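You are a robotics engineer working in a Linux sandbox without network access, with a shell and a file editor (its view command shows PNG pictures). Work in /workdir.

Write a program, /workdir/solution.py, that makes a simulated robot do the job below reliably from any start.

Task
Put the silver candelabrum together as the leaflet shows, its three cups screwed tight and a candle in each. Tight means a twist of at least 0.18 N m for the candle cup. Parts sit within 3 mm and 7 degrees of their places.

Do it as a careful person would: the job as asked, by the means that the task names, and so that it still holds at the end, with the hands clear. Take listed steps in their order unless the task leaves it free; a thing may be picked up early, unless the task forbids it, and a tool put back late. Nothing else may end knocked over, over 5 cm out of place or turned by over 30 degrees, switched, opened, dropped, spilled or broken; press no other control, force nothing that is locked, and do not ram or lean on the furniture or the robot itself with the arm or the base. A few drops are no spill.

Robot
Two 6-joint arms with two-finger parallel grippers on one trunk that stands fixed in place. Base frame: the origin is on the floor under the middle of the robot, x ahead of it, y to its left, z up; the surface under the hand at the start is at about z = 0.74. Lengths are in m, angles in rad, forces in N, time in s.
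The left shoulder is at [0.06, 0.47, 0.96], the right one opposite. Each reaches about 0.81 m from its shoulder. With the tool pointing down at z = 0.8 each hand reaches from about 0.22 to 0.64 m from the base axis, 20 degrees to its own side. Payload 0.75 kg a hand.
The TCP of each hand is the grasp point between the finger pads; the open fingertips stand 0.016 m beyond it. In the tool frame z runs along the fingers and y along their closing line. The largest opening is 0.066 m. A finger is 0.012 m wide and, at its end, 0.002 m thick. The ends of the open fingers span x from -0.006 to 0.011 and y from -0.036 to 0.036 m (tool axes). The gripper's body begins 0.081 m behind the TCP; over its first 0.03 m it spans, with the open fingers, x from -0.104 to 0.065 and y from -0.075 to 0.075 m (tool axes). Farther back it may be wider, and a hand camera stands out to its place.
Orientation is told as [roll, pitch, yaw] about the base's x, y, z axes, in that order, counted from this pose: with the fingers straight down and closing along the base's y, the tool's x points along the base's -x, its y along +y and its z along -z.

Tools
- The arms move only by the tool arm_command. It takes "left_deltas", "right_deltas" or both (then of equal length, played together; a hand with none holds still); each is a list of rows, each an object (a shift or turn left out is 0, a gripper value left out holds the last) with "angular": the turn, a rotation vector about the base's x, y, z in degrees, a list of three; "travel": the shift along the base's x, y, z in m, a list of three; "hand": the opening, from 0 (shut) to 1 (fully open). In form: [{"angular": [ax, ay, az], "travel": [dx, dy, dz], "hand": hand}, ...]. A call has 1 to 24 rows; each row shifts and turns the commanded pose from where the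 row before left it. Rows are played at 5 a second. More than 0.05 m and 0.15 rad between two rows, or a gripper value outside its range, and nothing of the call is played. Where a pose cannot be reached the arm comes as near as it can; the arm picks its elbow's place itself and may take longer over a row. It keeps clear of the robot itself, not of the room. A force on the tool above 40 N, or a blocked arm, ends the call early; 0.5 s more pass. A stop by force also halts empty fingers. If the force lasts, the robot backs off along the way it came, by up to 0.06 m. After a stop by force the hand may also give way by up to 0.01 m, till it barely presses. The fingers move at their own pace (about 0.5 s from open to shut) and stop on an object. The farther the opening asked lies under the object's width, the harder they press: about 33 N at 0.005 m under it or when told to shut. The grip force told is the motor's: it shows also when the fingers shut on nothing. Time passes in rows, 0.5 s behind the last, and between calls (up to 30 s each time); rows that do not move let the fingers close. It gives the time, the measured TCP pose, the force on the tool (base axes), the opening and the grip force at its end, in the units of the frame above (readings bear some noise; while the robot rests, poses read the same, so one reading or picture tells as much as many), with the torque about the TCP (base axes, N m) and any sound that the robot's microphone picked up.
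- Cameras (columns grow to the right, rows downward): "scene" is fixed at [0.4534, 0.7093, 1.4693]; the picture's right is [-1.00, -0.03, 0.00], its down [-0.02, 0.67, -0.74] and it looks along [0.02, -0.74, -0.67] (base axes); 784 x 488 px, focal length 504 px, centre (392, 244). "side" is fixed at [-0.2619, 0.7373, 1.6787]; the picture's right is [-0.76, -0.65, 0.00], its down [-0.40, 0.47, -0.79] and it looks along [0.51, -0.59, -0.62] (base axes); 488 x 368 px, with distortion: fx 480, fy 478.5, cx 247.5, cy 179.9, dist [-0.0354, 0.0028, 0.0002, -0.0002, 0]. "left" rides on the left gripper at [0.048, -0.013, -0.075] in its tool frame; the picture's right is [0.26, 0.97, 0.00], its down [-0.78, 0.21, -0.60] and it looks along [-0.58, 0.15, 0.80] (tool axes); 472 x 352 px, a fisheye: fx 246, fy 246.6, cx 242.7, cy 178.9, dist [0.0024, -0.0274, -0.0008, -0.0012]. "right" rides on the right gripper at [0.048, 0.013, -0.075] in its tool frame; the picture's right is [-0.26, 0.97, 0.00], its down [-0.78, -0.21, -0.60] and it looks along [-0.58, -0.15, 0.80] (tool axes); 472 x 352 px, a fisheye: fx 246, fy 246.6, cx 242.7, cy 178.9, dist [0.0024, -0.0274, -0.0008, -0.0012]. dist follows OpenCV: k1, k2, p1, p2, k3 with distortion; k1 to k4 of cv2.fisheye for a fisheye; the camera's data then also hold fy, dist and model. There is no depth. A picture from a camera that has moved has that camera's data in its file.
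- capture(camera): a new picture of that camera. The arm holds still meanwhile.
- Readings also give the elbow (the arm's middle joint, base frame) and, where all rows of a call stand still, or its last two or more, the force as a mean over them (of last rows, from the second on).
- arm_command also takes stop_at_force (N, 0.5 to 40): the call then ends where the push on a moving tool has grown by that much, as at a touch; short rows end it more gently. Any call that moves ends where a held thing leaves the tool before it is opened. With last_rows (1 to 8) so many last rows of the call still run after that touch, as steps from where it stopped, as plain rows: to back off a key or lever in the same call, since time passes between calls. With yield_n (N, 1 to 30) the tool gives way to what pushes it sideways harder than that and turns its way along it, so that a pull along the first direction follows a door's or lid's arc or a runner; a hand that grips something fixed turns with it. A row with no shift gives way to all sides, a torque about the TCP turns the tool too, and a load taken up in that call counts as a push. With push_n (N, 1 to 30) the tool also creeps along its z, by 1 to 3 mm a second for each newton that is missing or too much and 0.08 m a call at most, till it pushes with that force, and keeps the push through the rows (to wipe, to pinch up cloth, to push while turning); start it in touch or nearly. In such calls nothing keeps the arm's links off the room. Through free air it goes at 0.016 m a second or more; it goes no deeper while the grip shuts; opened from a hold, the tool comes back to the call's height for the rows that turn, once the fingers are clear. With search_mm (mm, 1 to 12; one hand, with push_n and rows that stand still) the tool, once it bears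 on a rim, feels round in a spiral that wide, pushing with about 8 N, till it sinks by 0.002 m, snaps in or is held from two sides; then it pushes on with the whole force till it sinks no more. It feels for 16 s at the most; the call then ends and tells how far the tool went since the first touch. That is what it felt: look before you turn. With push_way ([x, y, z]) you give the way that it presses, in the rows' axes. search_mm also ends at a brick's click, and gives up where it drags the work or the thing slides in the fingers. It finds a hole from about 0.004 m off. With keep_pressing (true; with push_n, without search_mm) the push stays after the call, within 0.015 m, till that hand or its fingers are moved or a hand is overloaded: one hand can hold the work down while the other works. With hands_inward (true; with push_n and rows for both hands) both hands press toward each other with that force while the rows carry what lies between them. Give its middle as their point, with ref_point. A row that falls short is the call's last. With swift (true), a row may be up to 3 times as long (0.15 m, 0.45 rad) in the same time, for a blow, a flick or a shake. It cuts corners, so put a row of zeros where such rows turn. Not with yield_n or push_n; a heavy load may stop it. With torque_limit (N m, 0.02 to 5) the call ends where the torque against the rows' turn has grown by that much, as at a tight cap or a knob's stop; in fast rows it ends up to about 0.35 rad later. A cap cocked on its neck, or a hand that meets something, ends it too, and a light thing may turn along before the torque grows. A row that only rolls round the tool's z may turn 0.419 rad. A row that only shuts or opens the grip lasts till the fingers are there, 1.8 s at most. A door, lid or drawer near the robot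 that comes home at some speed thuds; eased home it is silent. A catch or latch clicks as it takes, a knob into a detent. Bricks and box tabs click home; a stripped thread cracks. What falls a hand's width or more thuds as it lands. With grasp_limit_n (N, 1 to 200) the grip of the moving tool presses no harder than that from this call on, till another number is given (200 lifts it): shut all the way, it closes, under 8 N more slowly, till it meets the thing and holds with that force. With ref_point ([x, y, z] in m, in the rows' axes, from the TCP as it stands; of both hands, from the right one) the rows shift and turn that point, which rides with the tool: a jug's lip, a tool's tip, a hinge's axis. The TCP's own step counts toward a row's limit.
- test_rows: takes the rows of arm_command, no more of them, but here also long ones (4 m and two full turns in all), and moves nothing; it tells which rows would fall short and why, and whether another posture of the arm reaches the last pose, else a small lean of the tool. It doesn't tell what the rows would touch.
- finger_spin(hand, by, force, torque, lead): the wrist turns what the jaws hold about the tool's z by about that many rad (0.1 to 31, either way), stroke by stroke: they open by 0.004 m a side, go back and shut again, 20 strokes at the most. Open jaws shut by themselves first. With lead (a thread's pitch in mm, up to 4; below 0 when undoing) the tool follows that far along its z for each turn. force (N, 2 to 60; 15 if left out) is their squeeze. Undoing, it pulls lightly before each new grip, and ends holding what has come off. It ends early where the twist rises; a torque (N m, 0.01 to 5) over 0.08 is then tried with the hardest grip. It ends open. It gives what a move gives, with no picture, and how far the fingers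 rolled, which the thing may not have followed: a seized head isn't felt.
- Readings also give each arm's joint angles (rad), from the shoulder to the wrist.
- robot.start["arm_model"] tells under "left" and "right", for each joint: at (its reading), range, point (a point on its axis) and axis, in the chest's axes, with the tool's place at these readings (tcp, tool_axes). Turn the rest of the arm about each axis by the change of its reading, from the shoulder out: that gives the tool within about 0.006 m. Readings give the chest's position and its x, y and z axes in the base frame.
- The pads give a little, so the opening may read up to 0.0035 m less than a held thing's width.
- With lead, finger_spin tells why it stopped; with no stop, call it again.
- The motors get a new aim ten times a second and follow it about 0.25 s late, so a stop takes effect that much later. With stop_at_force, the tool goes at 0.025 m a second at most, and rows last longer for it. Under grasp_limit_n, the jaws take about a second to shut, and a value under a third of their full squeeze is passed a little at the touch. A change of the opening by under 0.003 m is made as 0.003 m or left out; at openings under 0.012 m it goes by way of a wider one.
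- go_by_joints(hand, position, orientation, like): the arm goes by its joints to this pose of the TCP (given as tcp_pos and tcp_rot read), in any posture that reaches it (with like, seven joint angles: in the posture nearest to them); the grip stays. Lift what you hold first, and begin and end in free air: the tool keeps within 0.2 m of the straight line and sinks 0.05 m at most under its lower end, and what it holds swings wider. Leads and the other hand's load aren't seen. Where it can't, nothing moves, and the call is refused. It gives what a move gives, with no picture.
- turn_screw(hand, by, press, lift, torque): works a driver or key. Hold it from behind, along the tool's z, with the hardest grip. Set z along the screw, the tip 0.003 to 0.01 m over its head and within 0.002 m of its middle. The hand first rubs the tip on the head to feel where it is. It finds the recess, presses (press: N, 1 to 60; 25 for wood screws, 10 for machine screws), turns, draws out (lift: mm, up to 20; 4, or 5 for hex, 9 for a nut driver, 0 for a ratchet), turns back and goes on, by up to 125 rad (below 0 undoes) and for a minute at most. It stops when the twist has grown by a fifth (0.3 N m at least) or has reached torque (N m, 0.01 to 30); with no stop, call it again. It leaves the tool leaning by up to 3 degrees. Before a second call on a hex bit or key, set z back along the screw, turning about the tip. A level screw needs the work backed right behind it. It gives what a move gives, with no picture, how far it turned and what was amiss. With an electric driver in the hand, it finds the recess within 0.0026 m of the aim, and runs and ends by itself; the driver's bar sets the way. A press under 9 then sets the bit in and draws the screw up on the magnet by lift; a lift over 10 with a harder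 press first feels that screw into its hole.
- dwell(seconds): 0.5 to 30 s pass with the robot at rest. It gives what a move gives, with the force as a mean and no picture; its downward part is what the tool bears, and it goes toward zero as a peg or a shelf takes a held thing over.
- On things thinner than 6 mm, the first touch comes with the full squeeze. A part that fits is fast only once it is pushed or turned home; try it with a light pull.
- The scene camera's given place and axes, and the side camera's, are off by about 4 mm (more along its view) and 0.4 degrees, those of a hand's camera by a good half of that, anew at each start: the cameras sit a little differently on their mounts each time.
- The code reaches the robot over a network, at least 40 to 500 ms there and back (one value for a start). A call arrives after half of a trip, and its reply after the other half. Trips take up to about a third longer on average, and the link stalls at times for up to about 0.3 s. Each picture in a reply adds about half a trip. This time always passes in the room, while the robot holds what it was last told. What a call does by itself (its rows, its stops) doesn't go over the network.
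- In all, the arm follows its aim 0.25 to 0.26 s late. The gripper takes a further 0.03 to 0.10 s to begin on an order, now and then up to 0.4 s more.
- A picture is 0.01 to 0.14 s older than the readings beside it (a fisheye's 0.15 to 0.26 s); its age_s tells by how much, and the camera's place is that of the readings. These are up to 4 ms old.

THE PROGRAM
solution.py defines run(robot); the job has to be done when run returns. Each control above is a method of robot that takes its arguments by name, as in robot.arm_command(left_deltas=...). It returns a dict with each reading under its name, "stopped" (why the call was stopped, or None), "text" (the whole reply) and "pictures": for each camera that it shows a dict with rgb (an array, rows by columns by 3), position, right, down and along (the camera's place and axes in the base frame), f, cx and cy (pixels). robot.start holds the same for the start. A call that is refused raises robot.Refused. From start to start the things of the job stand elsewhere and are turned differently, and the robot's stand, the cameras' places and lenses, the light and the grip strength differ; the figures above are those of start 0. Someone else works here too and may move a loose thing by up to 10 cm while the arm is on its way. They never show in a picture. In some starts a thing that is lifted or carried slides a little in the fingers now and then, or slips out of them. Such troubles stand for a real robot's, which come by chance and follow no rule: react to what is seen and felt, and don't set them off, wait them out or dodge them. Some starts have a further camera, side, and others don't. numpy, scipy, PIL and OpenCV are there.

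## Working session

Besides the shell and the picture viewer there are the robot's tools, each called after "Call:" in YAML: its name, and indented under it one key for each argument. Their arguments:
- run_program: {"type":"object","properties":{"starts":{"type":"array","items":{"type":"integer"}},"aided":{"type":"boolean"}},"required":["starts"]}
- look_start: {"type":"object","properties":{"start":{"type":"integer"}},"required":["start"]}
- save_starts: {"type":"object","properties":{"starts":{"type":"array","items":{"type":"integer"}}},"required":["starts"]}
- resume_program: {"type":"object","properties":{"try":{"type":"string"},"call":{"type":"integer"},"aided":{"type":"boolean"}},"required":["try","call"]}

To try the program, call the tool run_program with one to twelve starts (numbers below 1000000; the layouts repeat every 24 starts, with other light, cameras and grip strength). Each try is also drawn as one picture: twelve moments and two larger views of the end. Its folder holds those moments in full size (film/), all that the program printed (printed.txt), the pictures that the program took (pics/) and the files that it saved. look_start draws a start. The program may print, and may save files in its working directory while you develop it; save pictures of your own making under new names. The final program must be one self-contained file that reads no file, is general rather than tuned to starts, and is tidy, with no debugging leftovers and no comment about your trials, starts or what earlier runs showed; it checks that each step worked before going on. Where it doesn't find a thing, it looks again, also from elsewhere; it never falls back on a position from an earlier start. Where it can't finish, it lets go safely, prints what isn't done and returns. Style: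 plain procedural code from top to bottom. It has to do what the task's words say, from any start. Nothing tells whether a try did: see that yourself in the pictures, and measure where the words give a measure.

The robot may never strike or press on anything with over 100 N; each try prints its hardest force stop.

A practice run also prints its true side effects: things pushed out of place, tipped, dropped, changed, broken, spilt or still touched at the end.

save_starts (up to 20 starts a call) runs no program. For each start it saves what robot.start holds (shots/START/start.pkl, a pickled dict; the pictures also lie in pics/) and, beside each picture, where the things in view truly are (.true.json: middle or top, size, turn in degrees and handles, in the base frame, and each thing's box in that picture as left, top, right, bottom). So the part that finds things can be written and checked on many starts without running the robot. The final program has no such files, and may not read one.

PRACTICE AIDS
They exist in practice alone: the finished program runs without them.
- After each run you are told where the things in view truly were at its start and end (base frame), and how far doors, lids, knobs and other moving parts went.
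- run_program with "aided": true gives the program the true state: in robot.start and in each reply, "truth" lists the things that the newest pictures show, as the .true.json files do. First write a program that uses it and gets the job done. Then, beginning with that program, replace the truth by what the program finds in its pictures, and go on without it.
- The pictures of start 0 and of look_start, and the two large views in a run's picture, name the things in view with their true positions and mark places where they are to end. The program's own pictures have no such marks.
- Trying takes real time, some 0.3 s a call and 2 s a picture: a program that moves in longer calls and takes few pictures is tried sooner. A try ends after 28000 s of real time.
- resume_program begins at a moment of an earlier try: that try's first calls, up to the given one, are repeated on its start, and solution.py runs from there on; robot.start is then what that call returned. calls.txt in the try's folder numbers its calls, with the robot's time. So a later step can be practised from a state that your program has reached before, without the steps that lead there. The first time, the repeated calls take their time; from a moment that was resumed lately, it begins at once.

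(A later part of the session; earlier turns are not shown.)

View /workdir/runs/044_start141/film.png

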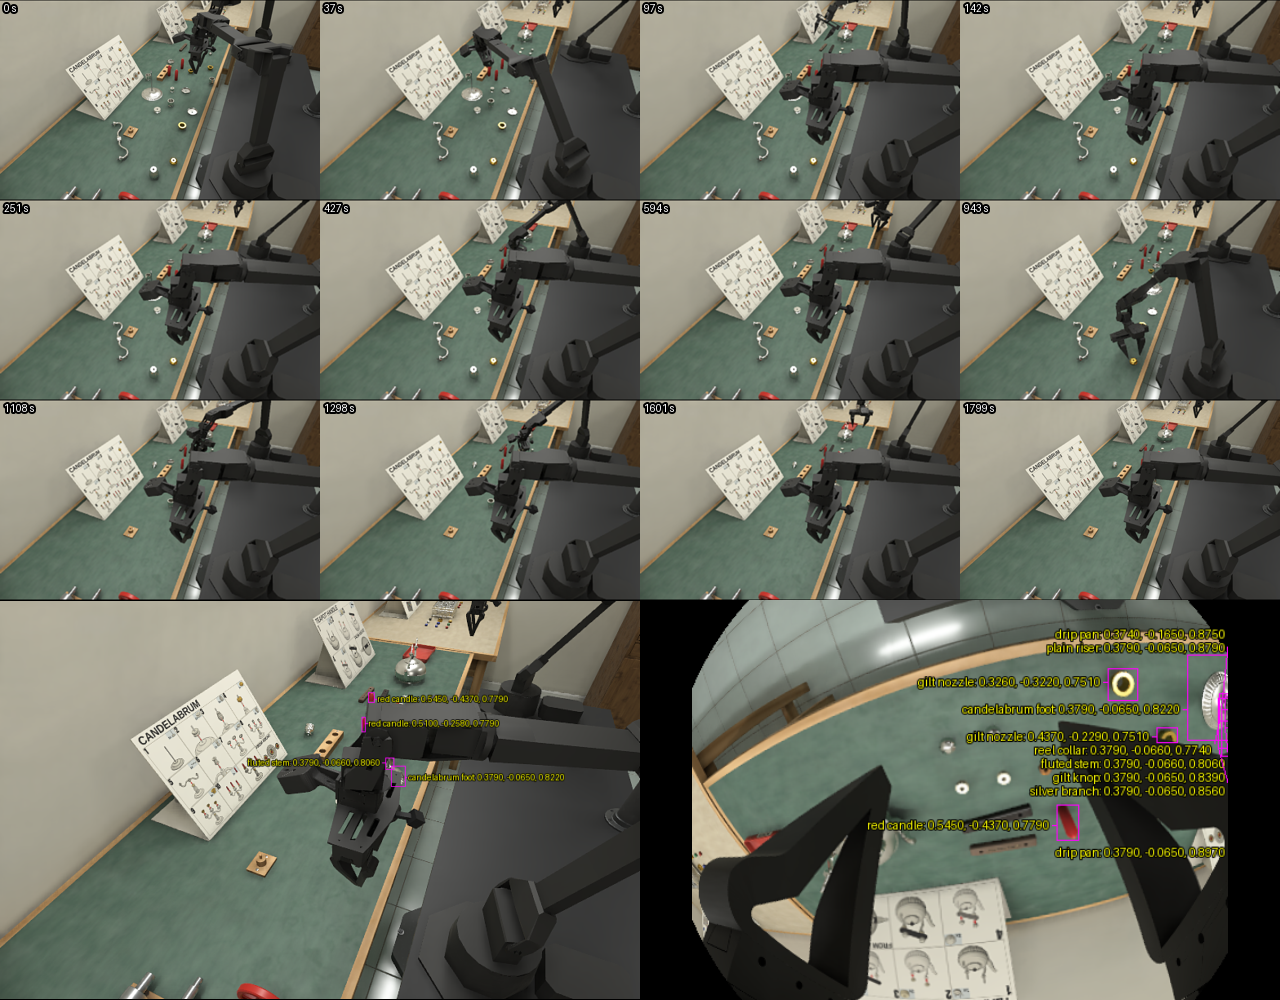

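View /workdir/runs/044_start156/film.png

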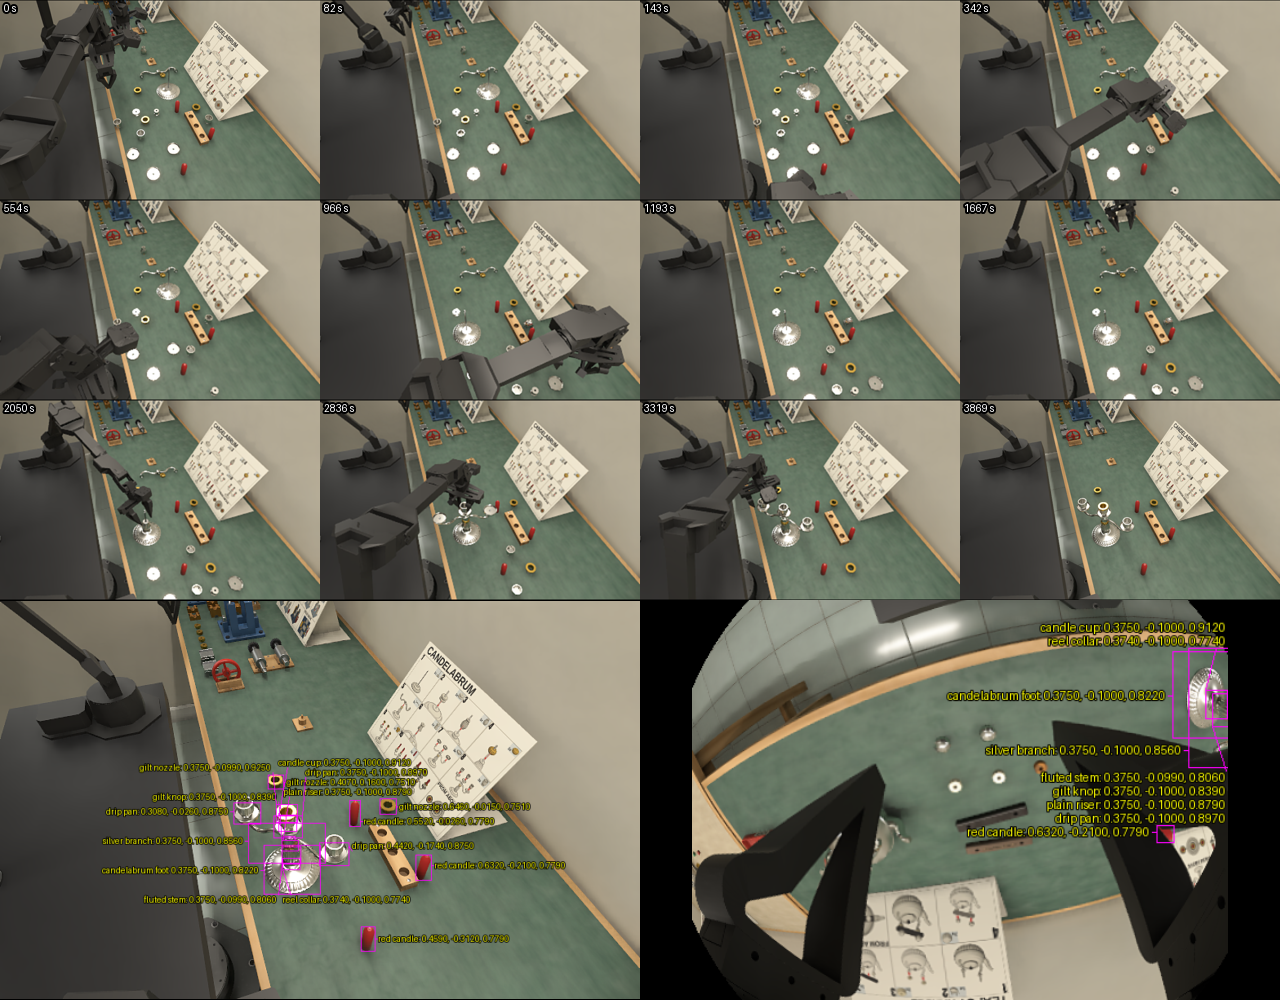

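```bash
cd /workdir && cat dev/src/i_plan.py
```

```text
# ---------------------------------------------------------------- planning

ORDER = ("collar", "stem", "knop", "branch", "riser", "pan", "cup", "nozzle", "candle")
TRIPLE = ORDER[5:]
# Heights over the foot's underside: where a part ends on the middle socket, and where it begins to slide on.
SEAT = {"collar": 0.026, "stem": 0.042, "knop": 0.090, "branch": 0.117, "riser": 0.126, "pan": 0.152, "cup": 0.154,
        "nozzle": 0.174, "candle": 0.168}
ROD_TOP = 0.1635
MOUTH = dict.fromkeys(ORDER, ROD_TOP) | {"branch": 0.1725, "nozzle": 0.190, "candle": 0.196}
OUTER_DROP = 0.022
# Where a part is gripped: the height on its axis, the place for it on the pads (x and z), and its width there.
GRIP = {"foot": (0.07, 0.003, 0.002, 0.006), "collar": (0.011, 0.003, 0.008, 0.036), "stem": (0.019, 0.003, 0.006, 0.038),
        "knop": (0.0105, 0.003, 0.008, 0.032), "branch": (0.0, 0.003, 0.008, 0.025), "riser": (0.014, 0.003, 0.008, 0.024),
        "pan": (0.0095, 0.003, 0.008, 0.053), "cup": (0.022, 0.0005, 0.007, 0.034), "nozzle": (0.0195, 0.003, 0.008, 0.040),
        "candle": (0.045, 0.003, 0.004, 0.020)}
# How much higher a far part is gripped with the fingertips, and at the very end of the arm's reach.
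HIGHER = {"cup": (0.008, 0.015), "candle": (0.014, 0.02), "riser": (0.005, 0.011)}
# A nozzle that stands on its flange is gripped by its sleeve: so far from the usual place, and at this width.
SLEEVE = 0.0165, 0.0246
# Parts that are turned over by letting them go on edge, at this tilt in degrees.
TIPPED = {"pan": 80, "nozzle": 84}
# Parts that right themselves when they are stood up short by this tilt.
RIGHTED = {"cup": 10, "stem": 15}
HOVER = 0.035
LANE = 0.073
SWEEP = 0.15
HEADINGS = np.radians(np.arange(0, 360, 15))


def sockets(kind):
    return (0, 1, 2) if kind in TRIPLE else (0,)


def socket_places(site, heading):
    """Where each socket's heights are counted from."""
    along = SPAN * rot_z(heading)[:, 0]
    return [spot(site, TABLE), spot(site, TABLE - OUTER_DROP) + along, spot(site, TABLE - OUTER_DROP) - along]


def set_sockets(site, heading):
    state.update(heading=heading, sockets=socket_places(site, heading))


def seated(kind, index):
    axes = rot_z(state["heading"]) if kind == "branch" else np.eye(3)
    return {"kind": kind, "p": state["sockets"][index] + UP * SEAT[kind], "axes": axes}


def world_now(*without):
    parts = [part for part in state["loose"] + [state["foot"]] if not any(part is w for w in without)]
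    return all_posts(parts + [seated(*place) for place in state["done"]])


def world_then(kind, index, part):
    """The obstacles at the time when a part is due on a socket."""
    stage = ORDER.index(kind)
    built = [seated(k, i) for k in ORDER[:stage + 1] for i in sockets(k) if (k, i) != (kind, index)]
    loose_parts = [p for p in state["loose"] if p is not part and ORDER.index(p["kind"]) >= stage]
    return all_posts(built + loose_parts + [dict(state["foot"], p=state["sockets"][0])])


def settled(kind, xy, axes):
    """A part that was let go in some attitude, at the nearest tilt at which it can rest."""
    x, y, z = axes[:, 2]
    tilt = np.radians(min(RESTS[kind], key=lambda rest: abs(np.radians(rest) - np.arccos(np.clip(z, -1, 1)))))
    p, axes = resting(kind, xy, np.arctan2(y, x) * (tilt > 0), tilt)
    return {"kind": kind, "p": p, "axes": axes}


def grips(part):
    """The ways to grip a part: a class, the tool's attitude in the part's axes, the pad point, the width and a cost."""
    kind = part["kind"]
    _, x, z, width = GRIP[kind]
    pad, options = np.array([x, 0, z]), []
    if kind == "branch":
        for azimuth, swing, roll in itertools.product((90, -90), (0, 20, -20, 35, -35), (90, -90)):
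            turned = attitude(*np.radians([azimuth + swing, 90, roll]))
            options.append((("faces", azimuth, swing, roll), turned, np.array([x, 0, 0.0205]), 0.018, abs(swing) / 40))
        for azimuth, lean in itertools.product((0, 20, -20, 160, 180, -160), (0, 15, -15, 30)):
            options.append((("flanks", azimuth, lean), attitude(*np.radians([azimuth, lean])), pad, width, abs(lean) / 30))
    elif upright(part):
        for lean, azimuth in itertools.product((0, 20, 35, 45), HEADINGS):
            options.append((("full", lean), attitude(azimuth, np.radians(lean)), pad, width, 0.0))
        high, highest = HIGHER.get(kind, (0.0, 0.003))
        outward = [bearing(arm, part["p"]) + aside for arm in ARMS for aside in (0, -0.08, 0.08)]
        for name, leans, azimuths, higher, cost in (("tips", range(35, 61, 5), np.radians(np.arange(-90, 91, 10)), high, 2.5),
                                                    ("rim", np.arange(45, 58, 1.5), outward, highest, 8.0)):
            for lean, azimuth in itertools.product(leans, azimuths):
                turned = part["axes"].T @ attitude(azimuth, np.radians(lean))
                options.append(((name, lean), turned, np.array([x, 0, 0.0115]) - higher * turned[2], width, cost))
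    else:
        lower, width = SLEEVE if kind == "nozzle" and overturned(part) else (0.0, width)
        for lean, azimuth in itertools.product(range(-175, 181, 5), (0, np.pi)):
            turned = attitude(azimuth, np.radians(lean))
            options.append((("lying", lean), turned, pad + lower * turned[2], width, 0.0))
    return options


def strain(q):
    """How awkward a posture is: near a limit, or so stretched that the joints stick."""
    margin = np.minimum(q - JOINT_LOW, JOINT_HIGH - q)
    return float(np.exp(-margin / [0.2, 0.1, 0.3, 0.2, 0.15, 0.3]) @ [1, 2.1, 3, 0.5, 1.8, 0.3])


def judge(arm, p, axes, width, obstacles, rise, limit=np.inf):
    """The cost of coming straight down to a pose; infinite if the arm can't, the hand has no room or it passes a limit."""
    joints = [joints_for(arm, p + UP * h, axes) for h in (0, rise)]
    if joints[0] is None or joints[1] is None or np.abs(joints[0] - joints[1]).max() > 0.7:
        return np.inf
    cost = max(map(strain, joints))
    if cost >= limit:
        return np.inf
    room = clearance(arm, np.linspace(*joints, 3), width, obstacles)
    return cost + 2.5 * np.exp(-room / 0.007) + (0.004 / room) ** 2 if room > 0.001 else np.inf


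def grasp(part, arm, grip):
    """The tool's pose for a grip on a part, with the fingertips kept off the table, and how the part then sits in it."""
    _, turned, pad, width, _ = grip
    width = 2 * radius(part["kind"]) if overturned(part) else width
    axes, opened = part["axes"] @ turned, min(width + (0.024 if width < 0.01 else 0.015), OPEN)
    p = part["p"] + GRIP[part["kind"]][0] * part["axes"][:, 2] - axes @ pad
    lowest = p[2] + min(((FINGER_TIP + [0, opened / 2, 0]) * [1, side, 1] @ axes[2]).min() for side in (1, -1))
    p = p + max(TABLE + 0.0014 - lowest, 0) * (UP if overturned(part) else -axes[:, 2] / max(-axes[2, 2], 0.5))
    return {"arm": arm, "grip": grip, "p": p, "axes": axes, "open": opened,
            "rise": max(0.04, posts(part)[:, 4].max() + 0.018 - lowest),
            "held": {"kind": part["kind"], "p": (part["p"] - p) @ axes, "axes": turned.T}}


def ways_up(part):
    """Poses that look the same for a fallen part: spun about its axis, and end for end if it is symmetric."""
    if upright(part) or part["kind"] == "branch":
        return [part]
    spins = HEADINGS[:12] if overturned(part) else (0, 0.35, -0.35)
    ways = [dict(part, axes=part["axes"] @ rot_z(spin)) for spin in spins]
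    if part["kind"] in ("collar", "knop", "riser"):
        ways += [dict(way, p=way["p"] + height(way["kind"]) * way["axes"][:, 2], axes=way["axes"] * [-1, 1, -1]) for way in ways]
    return ways


def has_way(pick, obstacles):
    """Whether the hand can get to a grasp at all."""
    arm = pick["arm"]
    q = joints_for(arm, pick["p"] + UP * pick["rise"], pick["axes"])
    return (clearance(arm, [raised(arm, q, rise) for rise in (0.03, 0.06, 0.1, 0.15)], pick["open"], obstacles) > 0.012
            or route(arm, parking(arm), q, pick["open"], obstacles) is not None)


def pickups(part, obstacles, choices=grips):
    """The cheapest grasp of each class for each arm; one that was already tried on the part at this place costs more."""
    best, tried = {}, [key for place, key in state["tried"] if gap(place, part["p"]) < 0.01]
    for way, lying in enumerate(ways_up(part)):
        for arm, grip in itertools.product(ARMS, choices(lying)):
            if (lying["axes"] @ grip[1])[2, 2] > -0.5 or gap(part["p"], SHOULDER[arm]) > 0.82:
                continue
            pick, key = dict(grasp(lying, arm, grip), way=way), (arm, grip[0])
            limit, own = best[key]["cost"] if key in best else np.inf, grip[4] + 2 * tried.count(key)
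            pick["cost"] = own + judge(arm, pick["p"], pick["axes"], pick["open"], obstacles, pick["rise"], limit - own)
            if pick["cost"] < limit:
                best[key] = pick
    return sorted((pick for pick in best.values() if has_way(pick, obstacles)), key=lambda pick: pick["cost"])


def holding(held, p, axes):
    """The tool's pose that brings a held part to a pose."""
    tool_axes = axes @ held["axes"].T
    return p - tool_axes @ held["p"], tool_axes


def placement(pick, p, axes, obstacles, rise, extra=lambda heading, pose: 0.0):
    """The cheapest heading at which to bring a held part down to a pose. Returns the cost and the part's axes."""
    best = np.inf, axes
    for heading in HEADINGS:
        turned = rot_z(heading) @ axes
        pose = holding(pick["held"], p, turned)
        cost = judge(pick["arm"], *pose, pick["open"], obstacles, rise, best[0])
        if cost < best[0] and from_posts(pose[0] + UP * rise + in_tool(pick["held"]) @ pose[1].T, obstacles).min() > 0.004:
            best = min(best, (cost + extra(heading, pose), turned), key=lambda option: option[0])
    return best


def heading_cost(site, heading):
    """How hard the outer sockets are to reach with the fingers straight down, should the branch turn a little."""
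    cost = 0.0
    for slip in (-0.35, 0, 0.35):
        for place in socket_places(site, heading + slip)[1:]:
            cost += min(np.exp((gap(place, SHOULDER[arm]) - 0.55) / 0.02) + 0.3 * (arm != state["busy"]) for arm in ARMS)
    return float(cost)


def mounting(pick, index, obstacles):
    """The cost of putting a held part on a socket, and the part's axes as it goes on."""
    kind, arm, base = pick["held"]["kind"], pick["arm"], state["sockets"][index]
    lean = np.degrees(np.arccos(np.clip(-pick["held"]["axes"][2, 2], -1, 1)))
    if kind == "cup" and lean > 8:
        return np.inf, np.eye(3)

    def extra(heading, pose):
        if kind == "branch":
            return heading_cost(base, heading)
        if kind == "cup":
            return 0.3 * abs(joints_for(arm, *pose)[5] + 2.2)
        return 0.02 * abs(lean - 35) if kind in ORDER[:2] else 0.012 * lean

    low = max(SEAT[kind], MOUTH[kind] - 0.02)
    return placement(pick, base + UP * low, np.eye(3), obstacles, MOUTH[kind] + HOVER - low, extra)


def direct(part, index, known):
    """The cheapest way for one arm to take a part straight to a socket; `known` keeps the mountings worked out so far."""
    obstacles = world_then(part["kind"], index, part)
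    best = {"total": np.inf}
    for pick in pickups(part, obstacles):
        if pick["cost"] < best["total"]:
            key = index, pick["arm"], pick["grip"][0]
            if key not in known:
                cost, goal = mounting(pick, index, obstacles)
                known[key] = cost, goal @ pick["held"]["axes"].T
            cost, tool_axes = known[key]
            best = min(best, dict(pick, total=pick["cost"] + cost, goal=tool_axes @ pick["held"]["axes"]), key=lambda p: p["total"])
    return best


def assignment(kind):
    """Pair the loose parts of a kind with its empty sockets. Gives (part, socket, plan) in the order of the sockets."""
    parts, known = [p for p in state["loose"] if p["kind"] == kind], {}
    empty = [i for i in sockets(kind) if (kind, i) not in state["done"]][:len(parts)]
    plans = [{i: direct(part, i, known) for i in empty} for part in parts]

    def cost(k, i):
        return min(plans[k][i]["total"], 20 + gap(parts[k]["p"], state["sockets"][i]))

    order = min(itertools.permutations(range(len(parts)), len(empty)), key=lambda o: sum(map(cost, o, empty)))
    return [(parts[k], i, plans[k][i]) for k, i in zip(order, empty)]


def free_spots(kind, arm, goal_arm, obstacles):
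    """Open places on the mat that one arm can reach, those first that suit the other arm too."""
    spots = plane((0.46, 0.0), (0.22, 0.56), 0.01, TABLE).reshape(-1, 3).astype(float)
    size = 0.03 if kind == "branch" else radius(kind)
    apart = np.hypot(*(spots[:, None, :2] - obstacles[:, :2]).T).T - obstacles[:, 2] - 0.02 * (obstacles[:, 4] > 0.8)
    room = np.minimum(apart.min(1), floor_room(spots)) - size
    own, next_one = (np.linalg.norm((spots - SHOULDER[a])[:, :2], axis=1) for a in (arm, goal_arm))
    cost = 3 * np.exp(-room / 0.025) + np.exp((own - 0.66) / 0.03) + ((next_one - 0.44) / 0.14) ** 2 + 99 * (room < 0.008)
    cost[np.linalg.norm((spots - state["sockets"][0])[:, :2], axis=1) < SWEEP + 0.015] = 99
    found = []
    while len(found) < 10 and cost.min() < 20:
        found.append((cost.min(), spots[cost.argmin()]))
        cost[np.linalg.norm(spots - found[-1][1], axis=1) < 0.035] = 99
    return found


def rest_costs(kind, p, axes, obstacles):
    """For each heading: how cramped a part would be at rest there, and how hard to stand up if it lies."""
    costs = {}
    for heading in HEADINGS:
        part = {"kind": kind, "p": p, "axes": rot_z(heading) @ axes}
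        points = in_tool(part)
        room = min(from_posts(points, obstacles).min(), floor_room(points).min())
        costs[heading] = np.exp(-room / 0.015) if room > 0.004 else np.inf
        if room > 0.004 and not upright(part) and kind not in ("branch", "pan"):
            picks = [grasp(part, arm, grip) for arm in ARMS for grip in grips(part) if abs(grip[0][1]) == 45]
            costs[heading] += 2 * min([6] + [judge(k["arm"], k["p"], k["axes"], k["open"], obstacles, k["rise"], 6) for k in picks])
    return costs


def relay_at(part, index, picks, tilt, keep_clear):
    """The best way to put a part down elsewhere with its axis at a tilt."""
    kind, known = part["kind"], {}
    now = world_now(part)
    later = np.r_[now, world_then(kind, index, part), keep_clear]
    goal_arm = min(ARMS, key=lambda arm: gap(SHOULDER[arm], state["sockets"][index]))
    best, rest = {"total": np.inf}, resting(kind, (0, 0), 0.0, tilt)[1]
    picks = [pick for pick in picks if rest[2] @ pick["held"]["axes"][2] < -0.3]
    for arm in {pick["arm"] for pick in picks}:
        goals = ARMS if (kind in ORDER[:5] or tilt) and arm != goal_arm else (goal_arm,)
        for spot_cost, place in sorted((s for goal in goals for s in free_spots(kind, arm, goal, later)), key=lambda s: s[0]):
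            if spot_cost > best["total"] or gap(place, part["p"]) < 0.03 and upright(part):
                continue
            p, axes = resting(kind, place, 0.0, tilt)
            p[2] += 0.008 * (kind in TIPPED and tilt != 0)
            extra = rest_costs(kind, p, axes, now)
            options = [(pick["cost"] + cost, pick, turned) for pick in [k for k in picks if k["arm"] == arm][:26]
                       for cost, turned in [placement(pick, p, axes, now, pick["rise"], lambda heading, _: extra[heading])]]
            cost, pick, turned = min(options, key=lambda option: option[0])
            if spot_cost + cost < best["total"]:
                before = dict(part)
                part.update(p=p, axes=turned)
                onward = 12 + 20 * gap(place, SHOULDER[goal_arm])
                onward = min(onward, direct(part, index, known)["total"]) if upright(part) or kind == "branch" else 0.0
                part.update(before)
                best = min(best, dict(pick, total=spot_cost + cost + onward, rest=(p, turned)), key=lambda b: b["total"])
    return best


def relay(part, index, keep_clear=NO_POSTS):
    """A grasp and a resting pose that bring a part nearer to going on its socket; None if there is none.

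    A fallen part that can't be stood up at once is laid on its side first.
    """
    kind, picks = part["kind"], pickups(part, world_now(part))
    side = TIPPED.get(kind, RESTS[kind][1])
    for tilt in (90,) if kind == "branch" else (0,) if upright(part) else (RIGHTED.get(kind, 0), side, -side):
        plan = relay_at(part, index, picks, np.radians(tilt), keep_clear)
        if plan["total"] < np.inf:
            return plan
    return None


def blockers(part):
    """The loose parts in the way of a part's best grasp, nearest first, and the room that this grasp needs."""
    others = [p for p in state["loose"] if p is not part]
    for pick in pickups(part, world_now(part, *others))[:1]:
        q = joints_for(pick["arm"], pick["p"], pick["axes"])
        lane = [[*(pick["p"] - back * pick["axes"][:, 2])[:2], 0.06, TABLE, 0.8] for back in (0, 0.06, 0.12, 0.18)]
        near = [p for p in others if clearance(pick["arm"], [q], pick["open"], posts(p)) < min(
            0.006, clearance(pick["arm"], [q], pick["open"], NO_POSTS))]
        return sorted(near, key=lambda p: gap(p["p"], part["p"])), np.array(lane)
    return [], NO_POSTS


def next_relay(part, index, keep_clear=NO_POSTS, depth=3):
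    """The part to move next so that a part gets nearer to its socket, and the plan for that; None if there is none."""
    plan = relay(part, index, keep_clear)
    if plan is not None:
        return part, plan
    in_the_way, lane = blockers(part) if depth else ([], NO_POSTS)
    for neighbour in in_the_way:
        move = next_relay(neighbour, 0, np.r_[keep_clear, lane], depth - 1)
        if move is not None:
            return move
    return None


def from_lane(points, start, ends):
    """How far each point is from the line between a start and each end, seen from above."""
    ways, offsets = (ends - start)[:, None, :2], (points - start)[None, :, :2]
    along = np.clip((ways * offsets).sum(2) / ((ways ** 2).sum(2) + 1e-9), 0, 1)
    return np.linalg.norm(offsets - along[..., None] * ways, axis=2)


def choose_site():
    """Where to build: well within one arm's reach, near the other's, with room around and few parts in the foot's way."""
    foot, parts = spot(state["foot"]["p"], TABLE), state["loose"]
    state["busy"] = min(ARMS, key=lambda arm: sum(gap(p["p"], SHOULDER[arm]) for p in parts if p["kind"] in TRIPLE))
    sites = np.r_[plane((0.4, 0.0), (0.12, 0.3), 0.01, TABLE).reshape(-1, 3), [foot]]
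    near, far = (np.linalg.norm((sites - SHOULDER[arm])[:, :2], axis=1) for arm in (state["busy"], other(state["busy"])))
    cost = ((near - 0.47) / 0.035) ** 2 + np.exp((far - 0.63) / 0.03) + np.exp((0.33 - sites[:, 0]) / 0.02)
    cost += 3 * np.exp((0.075 - np.min([floor_room(foot + f * (sites - foot)) for f in np.linspace(0.2, 1, 9)], 0)) / 0.01)
    for pieces in map(posts, parts):
        cost += 0.6 * ((from_lane(pieces[:, :3], foot, sites) - pieces[:, 2]).min(1) < LANE)
        cost += 0.4 * np.exp((pieces[-1, 2] - np.linalg.norm(sites[:, :2] - pieces[-1, :2], axis=1)) / 0.08)
    cost[-1] -= 1.0
    site = sites[cost.argmin()]
    set_sockets(site, min(HEADINGS, key=lambda heading: heading_cost(site, heading)))


def sliding_grips(part):
    """The ways to grip a part for sliding it, in the form of grips: the foot by its rod, the branch by a tube."""
    if part["kind"] == "foot":
        _, x, z, width = GRIP["foot"]
        return [(("rod", lean, k), attitude(azimuth, np.radians(lean)), np.array([x, 0, z]), width, 0.0)
                for lean in (45, 55) for k, azimuth in enumerate(HEADINGS)]
    options = []
    for side, k, way, lean in itertools.product((1, -1), range(3, 12), (1, -1), (30, 45)):
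        before, point, after = np.insert(TUBE[k - 1:k + 2], 1, 0, axis=1) * [side, 1, 1]
        x, y, _ = way * part["axes"] @ (after - before)
        turned = part["axes"].T @ attitude(np.arctan2(y, x), np.radians(lean))
        options.append((("tube", side, lean), turned, np.array([0.003, 0, 0.006]) - point @ turned, 0.011, 0.1 * k))
    return options


def slide_ends(part):
    """The poses to slide a part to, with their costs: the foot to the site, the branch to where its hub can be gripped."""
    if part["kind"] == "foot":
        return [(state["sockets"][0], rot_z(swing), abs(swing) / 2) for swing in (0, -0.5, 0.5)]
    inward = min((spot(SHOULDER[arm] - part["p"], 0) for arm in ARMS), key=np.linalg.norm)
    ends = []
    for distance, aside, swing in itertools.product((0.04, 0.07, 0.1, 0.14), (0, -0.6, 0.6), (0, -0.35, 0.35, -0.7, 0.7)):
        end = dict(part, p=part["p"] + distance * rot_z(aside) @ unit(inward), axes=rot_z(swing) @ part["axes"])
        if floor_room(in_tool(end)).min() > 0.003:
            ends += [(end["p"], end["axes"], pick["cost"] + 5 * distance + abs(swing)) for pick in pickups(end, NO_POSTS)[:1]]
    return sorted(ends, key=lambda end: end[2])


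def plan_slide(part):
    """The best way to slide a part over the mat, with the parts in its way and the room that it needs."""
    others, best = [p for p in state["loose"] if p is not part], {"total": np.inf}
    standing = posts(state["foot"])[2:] if part is state["foot"] else world_now(*state["loose"])
    for pick, (p, axes, cost) in itertools.product(pickups(part, standing, sliding_grips), slide_ends(part)):
        arm, end = pick["arm"], holding(pick["held"], p, axes)
        path = straight_line(arm, (pick["p"], pick["axes"]), end, 0.02) if pick["cost"] + cost < best["total"] else None
        if path is None:
            continue
        swept = all_posts(as_held(arm, pick["held"], q) for q in path)
        cost += pick["cost"] + max(map(strain, path)) + judge(arm, *end, pick["open"], NO_POSTS, pick["rise"])
        cost += 20 * (part["kind"] == "branch" and (floor_room(swept) - swept[:, 2])[len(swept) // 4:].min() < 0)
        if cost < best["total"] and clearance(arm, path, pick["open"], NO_POSTS) > 0.005:
            lane = swept * [1, 1, 1, 0, 0] + [0, 0, 0.011, TABLE - 0.1, TABLE + 0.1]
            in_the_way = [p for p in others if from_posts(in_tool(p), lane).min() < 0
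                          or clearance(arm, path, pick["open"], posts(p)) < 0.008]
            hand = [[*carried(arm, -back * UP, q)[:2], LANE, TABLE, TABLE + 0.03] for q in path for back in (0, 0.07, 0.14)]
            plan = dict(pick, total=cost + 1.5 * len(in_the_way), end=end, in_the_way=in_the_way, lane=np.r_[lane, hand])
            best = min(best, plan, key=lambda option: option["total"])
    return best


def next_slide(part):
    """The slide of a part or, before that, the move of a part in its way; None if neither can be done."""
    plan = plan_slide(part)
    if plan["total"] == np.inf:
        return None
    if not plan["in_the_way"]:
        return part, plan
    return next(filter(None, (next_relay(neighbour, 0, plan["lane"]) for neighbour in plan["in_the_way"])), None)
```

```bash
cd /workdir && cat dev/src/h_room.py dev/pics.py; cat dev/src/a_head.py; nproc
```

```text
# ---------------------------------------------------------------- room to move

VOXEL = 0.006
HEIGHTS = np.arange(50) * VOXEL
LEAFLET_SLOPE = 2.0
RACK_HEIGHT = 0.024
NO_POSTS = np.zeros((0, 5))


def box(xs, ys, zs, step=0.016):
    """Points on the faces of a box."""
    grid = np.stack(np.meshgrid(*(np.linspace(a, b, int((b - a) / step) + 2) for a, b in (xs, ys, zs))), -1).reshape(-1, 3)
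    return grid[((grid == grid.min(0)) | (grid == grid.max(0))).any(1)]


BODY = np.concatenate([box((0.03, 0.063), (-0.033, 0.033), (-0.1, -0.063)), box((-0.03, 0.03), (-0.074, 0.074), (-0.11, -0.08)),
                       box((-0.104, -0.03), (-0.028, 0.028), (-0.14, -0.082)),
                       box((-0.036, 0.036), (-0.036, 0.036), (-0.24, -0.11), 0.025)])
FINGER = np.concatenate([np.linspace(FINGER_TIP[:4], FINGER_TIP[4:8], 8).reshape(-1, 3),
                         np.linspace(KNUCKLE[:4], KNUCKLE[8:], 4).reshape(-1, 3)])


def posts(part):
    """Upright cylinders that enclose a part, as rows of x, y, radius, bottom and top."""
    kind, p, axes = part["kind"], part["p"], part["axes"]
    if kind == "foot":
        return np.array([[*p[:2], r, p[2], p[2] + h] for r, h in ((0.0623, 0.008), (0.045, 0.026), (0.003, height(kind)))])
    if kind == "branch":
        half = [(x, 0, z, 0.005) for x, z in TUBE] + [(SPAN, 0, 0.006, 0.011), (SPAN, 0, 0.021, 0.004)]
        balls = np.r_[half, half * np.array([-1, 1, 1, 1]), [(0, 0, 0, 0.0115)]]
    elif abs(axes[2, 2]) > 0.98:
        return np.array([[*p[:2], radius(kind), *sorted([p[2], p[2] + axes[2, 2] * height(kind)])]])
    else:
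        balls = np.array([(0, 0, z, radius(kind)) for z in np.linspace(0.2, 0.8, 4) * height(kind)])
    centres, r = p + balls[:, :3] @ axes.T, balls[:, 3]
    return np.c_[centres[:, :2], r, centres[:, 2] - r, centres[:, 2] + r]


def all_posts(parts):
    return np.concatenate([NO_POSTS] + [posts(part) for part in parts])


def map_room(views, parts):
    """Distances to everything that is no part of the job, and on the mat to its edge and to what stands on it."""
    filled, seen = fuse(views, not_mat, VOXEL, HEIGHTS + 0.002, 0.45)
    cells = CORNER[:2] + VOXEL * np.stack(np.indices(filled.shape[:2]), -1)
    labels, _ = ndimage.label(ndimage.binary_opening((filled[..., 0] < 0.3) & seen[..., 0], iterations=2))
    mat = np.argwhere(labels == np.bincount(labels[labels > 0]).argmax())
    on_mat = cv2.fillConvexPoly(np.zeros(labels.shape, np.uint8), cv2.convexHull(mat[:, ::-1].astype(np.int32)), 1) > 0
    standing = (filled > 0.8) & (np.cumsum(filled, 2) > 0.78 * np.arange(1, len(HEIGHTS) + 1))
    tops = np.where(standing, HEIGHTS, -1.0).max(2)
    for x, y, r, _, _ in all_posts(parts):
        tops[np.linalg.norm(cells - [x, y], axis=2) < r + 0.009] = -1
    tops = ndimage.grey_opening(tops, 2)
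    labels, _ = ndimage.label(tops > 0.01)
    for label, (xs, ys) in enumerate(ndimage.find_objects(labels), 1):
        depth, length, thing = VOXEL * (xs.stop - xs.start), VOXEL * (ys.stop - ys.start), labels == label
        if CORNER[0] + VOXEL * xs.start > 0.58 and length > 0.25:
            tops[thing] = np.minimum(tops, 0.02 + LEAFLET_SLOPE * VOXEL * np.cumsum(thing, 0))[thing]
        elif 0.12 < length < 0.21 and depth < 0.075:
            tops[thing] = np.minimum(tops[thing], RACK_HEIGHT)
    tops[~on_mat & (cells[..., 0] < 0.4)] = 0.006
    tops[cells[..., 0] < 0.18] = 0.096
    solid_cells = HEIGHTS <= tops[..., None] + 1e-6
    state["room"] = (ndimage.distance_transform_edt(~solid_cells) - ndimage.distance_transform_edt(solid_cells)) * VOXEL - 0.003
    state["floor"] = ndimage.distance_transform_edt(on_mat & (tops < 0)) * VOXEL
    state["tops"] = tops  # dev


def floor_room(spots):
    return ndimage.map_coordinates(state["floor"], (np.atleast_2d(spots)[:, :2] - CORNER[:2]).T / VOXEL, order=1)


def from_fixed(points):
    inside = ndimage.map_coordinates(state["room"], (points - CORNER).T / VOXEL, order=1, mode="nearest")
    return inside + np.maximum(points[:, 2] - TABLE - HEIGHTS[-1], 0)


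def from_posts(points, obstacles, limit=0.04):
    """From each point to the nearest post, below zero inside it."""
    low, high = points.min(0) - limit, points.max(0) + limit
    reach = obstacles[:, 2:3]
    near = ((obstacles[:, :2] + reach > low[:2]) & (obstacles[:, :2] - reach < high[:2])).all(1) & (obstacles[:, 4] > low[2])
    x, y, r, bottom, top = obstacles[near].T[..., None]
    beside = np.hypot(points[:, 0] - x, points[:, 1] - y) - r
    above = np.maximum(points[:, 2] - top, bottom - points[:, 2])
    apart = np.hypot(np.maximum(beside, 0), np.maximum(above, 0)) + np.minimum(np.maximum(beside, above), 0)
    return apart.min(0, initial=limit)


def as_held(arm, held, q=None):
    """The held part as it is in the room."""
    p, axes = true_pose(arm, read_joints(arm) if q is None else q)
    return {"kind": held["kind"], "p": p + axes @ held["p"], "axes": axes @ held["axes"]}


def in_tool(held):
    """A sample of a held part's points."""
    points = surface(held["kind"])
    return held["p"] + points[::len(points) // (200 if held["kind"] == "branch" else 70)] @ held["axes"].T


def clearance(arm, postures, width, obstacles, held=None):
    """The least room that an arm, and what it holds, has in these postures.

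    The map overstates fixed things, so a finger inside its outskirts counts as cramped, not as blocked.
    """
    finger = FINGER + [0, width / 2, 0]
    points = np.concatenate([BODY, finger, finger * [1, -1, 1]] + ([in_tool(held)] if held else []))
    body = np.arange(len(points)) < len(BODY)
    least = 0.04
    for q in postures:
        p, axes = true_pose(arm, q)
        placed = p + points @ axes.T
        fixed, heights = from_fixed(placed), placed[:, 2] - TABLE
        fixed = np.where(body, np.minimum(fixed, heights - 0.005), np.minimum(np.maximum(fixed, 0.005 + fixed / 6), 10 * heights))
        forearm = np.linspace(*links(arm, q)[:2], 12)
        least = min(least, fixed.min(), (from_posts(placed, obstacles) - 0.005 * body).min(),
                    np.minimum(from_fixed(forearm), from_posts(forearm, obstacles, 0.08)).min() - 0.04)
    return float(least)


def raised(arm, q, rise):
    """Joint readings with the tool higher: straight up if the arm can, else by tipping it at the shoulder."""
    p, axes = true_pose(arm, q)
    higher = joints_for(arm, p + UP * rise, axes, 0.03)
    if higher is not None and np.abs(higher - q).max() < 0.9:
        return higher
    return q - np.array([0, rise / max(gap(p, SHOULDER[arm]), 0.25), 0, 0, 0, 0])


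def backed(arm, q, distance):
    """Joint readings with the tool drawn back along its fingers, if the arm can."""
    p, axes = true_pose(arm, q)
    back = joints_for(arm, p - distance * axes[:, 2], axes, 0.03)
    return back if back is not None and np.abs(back - q).max() < 0.9 else q


def route(arm, start, goal, width, obstacles, held=None):
    """Corners of a joint path that rises as little as it must to keep clear of things; None if there is no such path.

    Under an overhang it goes out or in along the fingers.
    """
    @functools.cache
    def room(a, b):
        a, b = np.array(a), np.array(b)
        count = int(np.abs((b - a) * [30, 30, 20, 8, 12, 8]).max()) + 2
        return clearance(arm, np.linspace(a, b, count), width, obstacles, held)

    def moved(how, q, distance):
        return tuple(how(arm, np.array(q), distance)) if distance else q

    start, goal = tuple(start), tuple(goal)
    leaving, arriving = (min(room(q, q) - 0.003, 0.012) for q in (start, goal))
    rises = sorted(itertools.product((0, 0.03, 0.06, 0.1, 0.15, 0.2, 0.26), repeat=2), key=lambda r: r[0] + r[1] + max(r))
    for (out, into), margin, (up, down) in itertools.product(itertools.product((0, 0.1), repeat=2), (0.02, 0.008), rises):
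        first, last = moved(backed, start, out), moved(backed, goal, into)
        a, b = moved(raised, first, up), moved(raised, last, down)
        legs = ((start, first, leaving), (last, goal, arriving), (first, a, leaving), (b, last, arriving),
                (a, a, margin), (b, b, margin), (a, b, margin))
        if all(room(here, there) >= needed for here, there, needed in legs):
            return [np.array(q) for q in dict.fromkeys((start, first, a, b, last, goal))]
    return None
exec(open('/workdir/dev/lib.py').read())
import os
def pic_view(path,width=OPEN):
    arm=path.split('_')[-1][:-4]; j=json.load(open(path[:-4]+'.json'))
    R=np.array([j['right'],j['down'],j['along']]).T; u,_,vt=np.linalg.svd(R); R=u@vt
    axes=R@MOUNT[arm][1].T; p=np.array(j['position'])-axes@MOUNT[arm][0]
    q=inverse(arm,p,axes)
    view=dict(arm=arm,q=q,rgb=cv2.imread(path)[...,::-1].copy(),lens=(j['f'],j['fy'],j['cx'],j['cy'],*j['dist'][:4]),n=int(os.path.basename(path).split('_')[0]))
    view['origin'],view['axes']=true_camera(arm,q); view['clear']=clear_of_fingers(view,width); view['id']=view['n']
    return view
def pic_views(run,a,b):
    ps=[p for p in glob.glob(f'/workdir/runs/{run}/pics/*.png') if p[:-4].split('_')[-1] in ARMS and a<=int(os.path.basename(p).split('_')[0])<=b]
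    return [pic_view(p) for p in sorted(ps,key=lambda p:int(os.path.basename(p).split('_')[0]))]
def first_survey(run):
    f=f'/workdir/dev/cache_{run}.pkl'
    if os.path.exists(f): state.update(pickle.load(open(f,'rb'))); return pic_views(run,1,400)[:32]
    state.update(mat={},error={h:np.zeros(17) for h in ARMS})
    V=pic_views(run,1,400)[:32]
    for h in ARMS: learn_mat(h,[v for v in V if v['arm']==h])
    print('cal',calibrate(V))
    pickle.dump({k:state[k] for k in ('mat','error')},open(f,'wb')); return V
def brief(parts):
    for p in parts: print('  ',p['kind'],mm(p['p']),'tilt %.0f'%np.degrees(np.arccos(np.clip(p['axes'][2,2],-1,1))),'share %.2f merit %.2f'%(p.get('share',0),p.get('merit',0)))
"""Put the silver candelabrum together with two soft arms, three cameras and no depth."""
import functools
import itertools
from collections import Counter

import cv2
import numpy as np
from scipy import ndimage
from scipy.optimize import least_squares
from scipy.spatial.transform import Rotation

ARMS = ("left", "right")
TABLE = 0.74
UP = np.array([0.0, 0.0, 1.0])
state = {}


def unit(v):
    return v / (np.linalg.norm(v, axis=-1, keepdims=True) + 1e-12)


def turn(vector):
    return Rotation.from_rotvec(vector).as_matrix()


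def turn_between(before, after):
    return Rotation.from_matrix(after @ before.T).as_rotvec()


def rot_y(a):
    c, s = np.cos(a), np.sin(a)
    return np.array([[c, 0, s], [0, 1, 0], [-s, 0, c]])


def rot_z(a):
    c, s = np.cos(a), np.sin(a)
    return np.array([[c, -s, 0], [s, c, 0], [0, 0, 1]])


def spot(xy, z):
    return np.array([xy[0], xy[1], z])


def gap(a, b):
    return float(np.hypot(a[0] - b[0], a[1] - b[1]))


def other(arm):
    return "left" if arm == "right" else "right"

2
```

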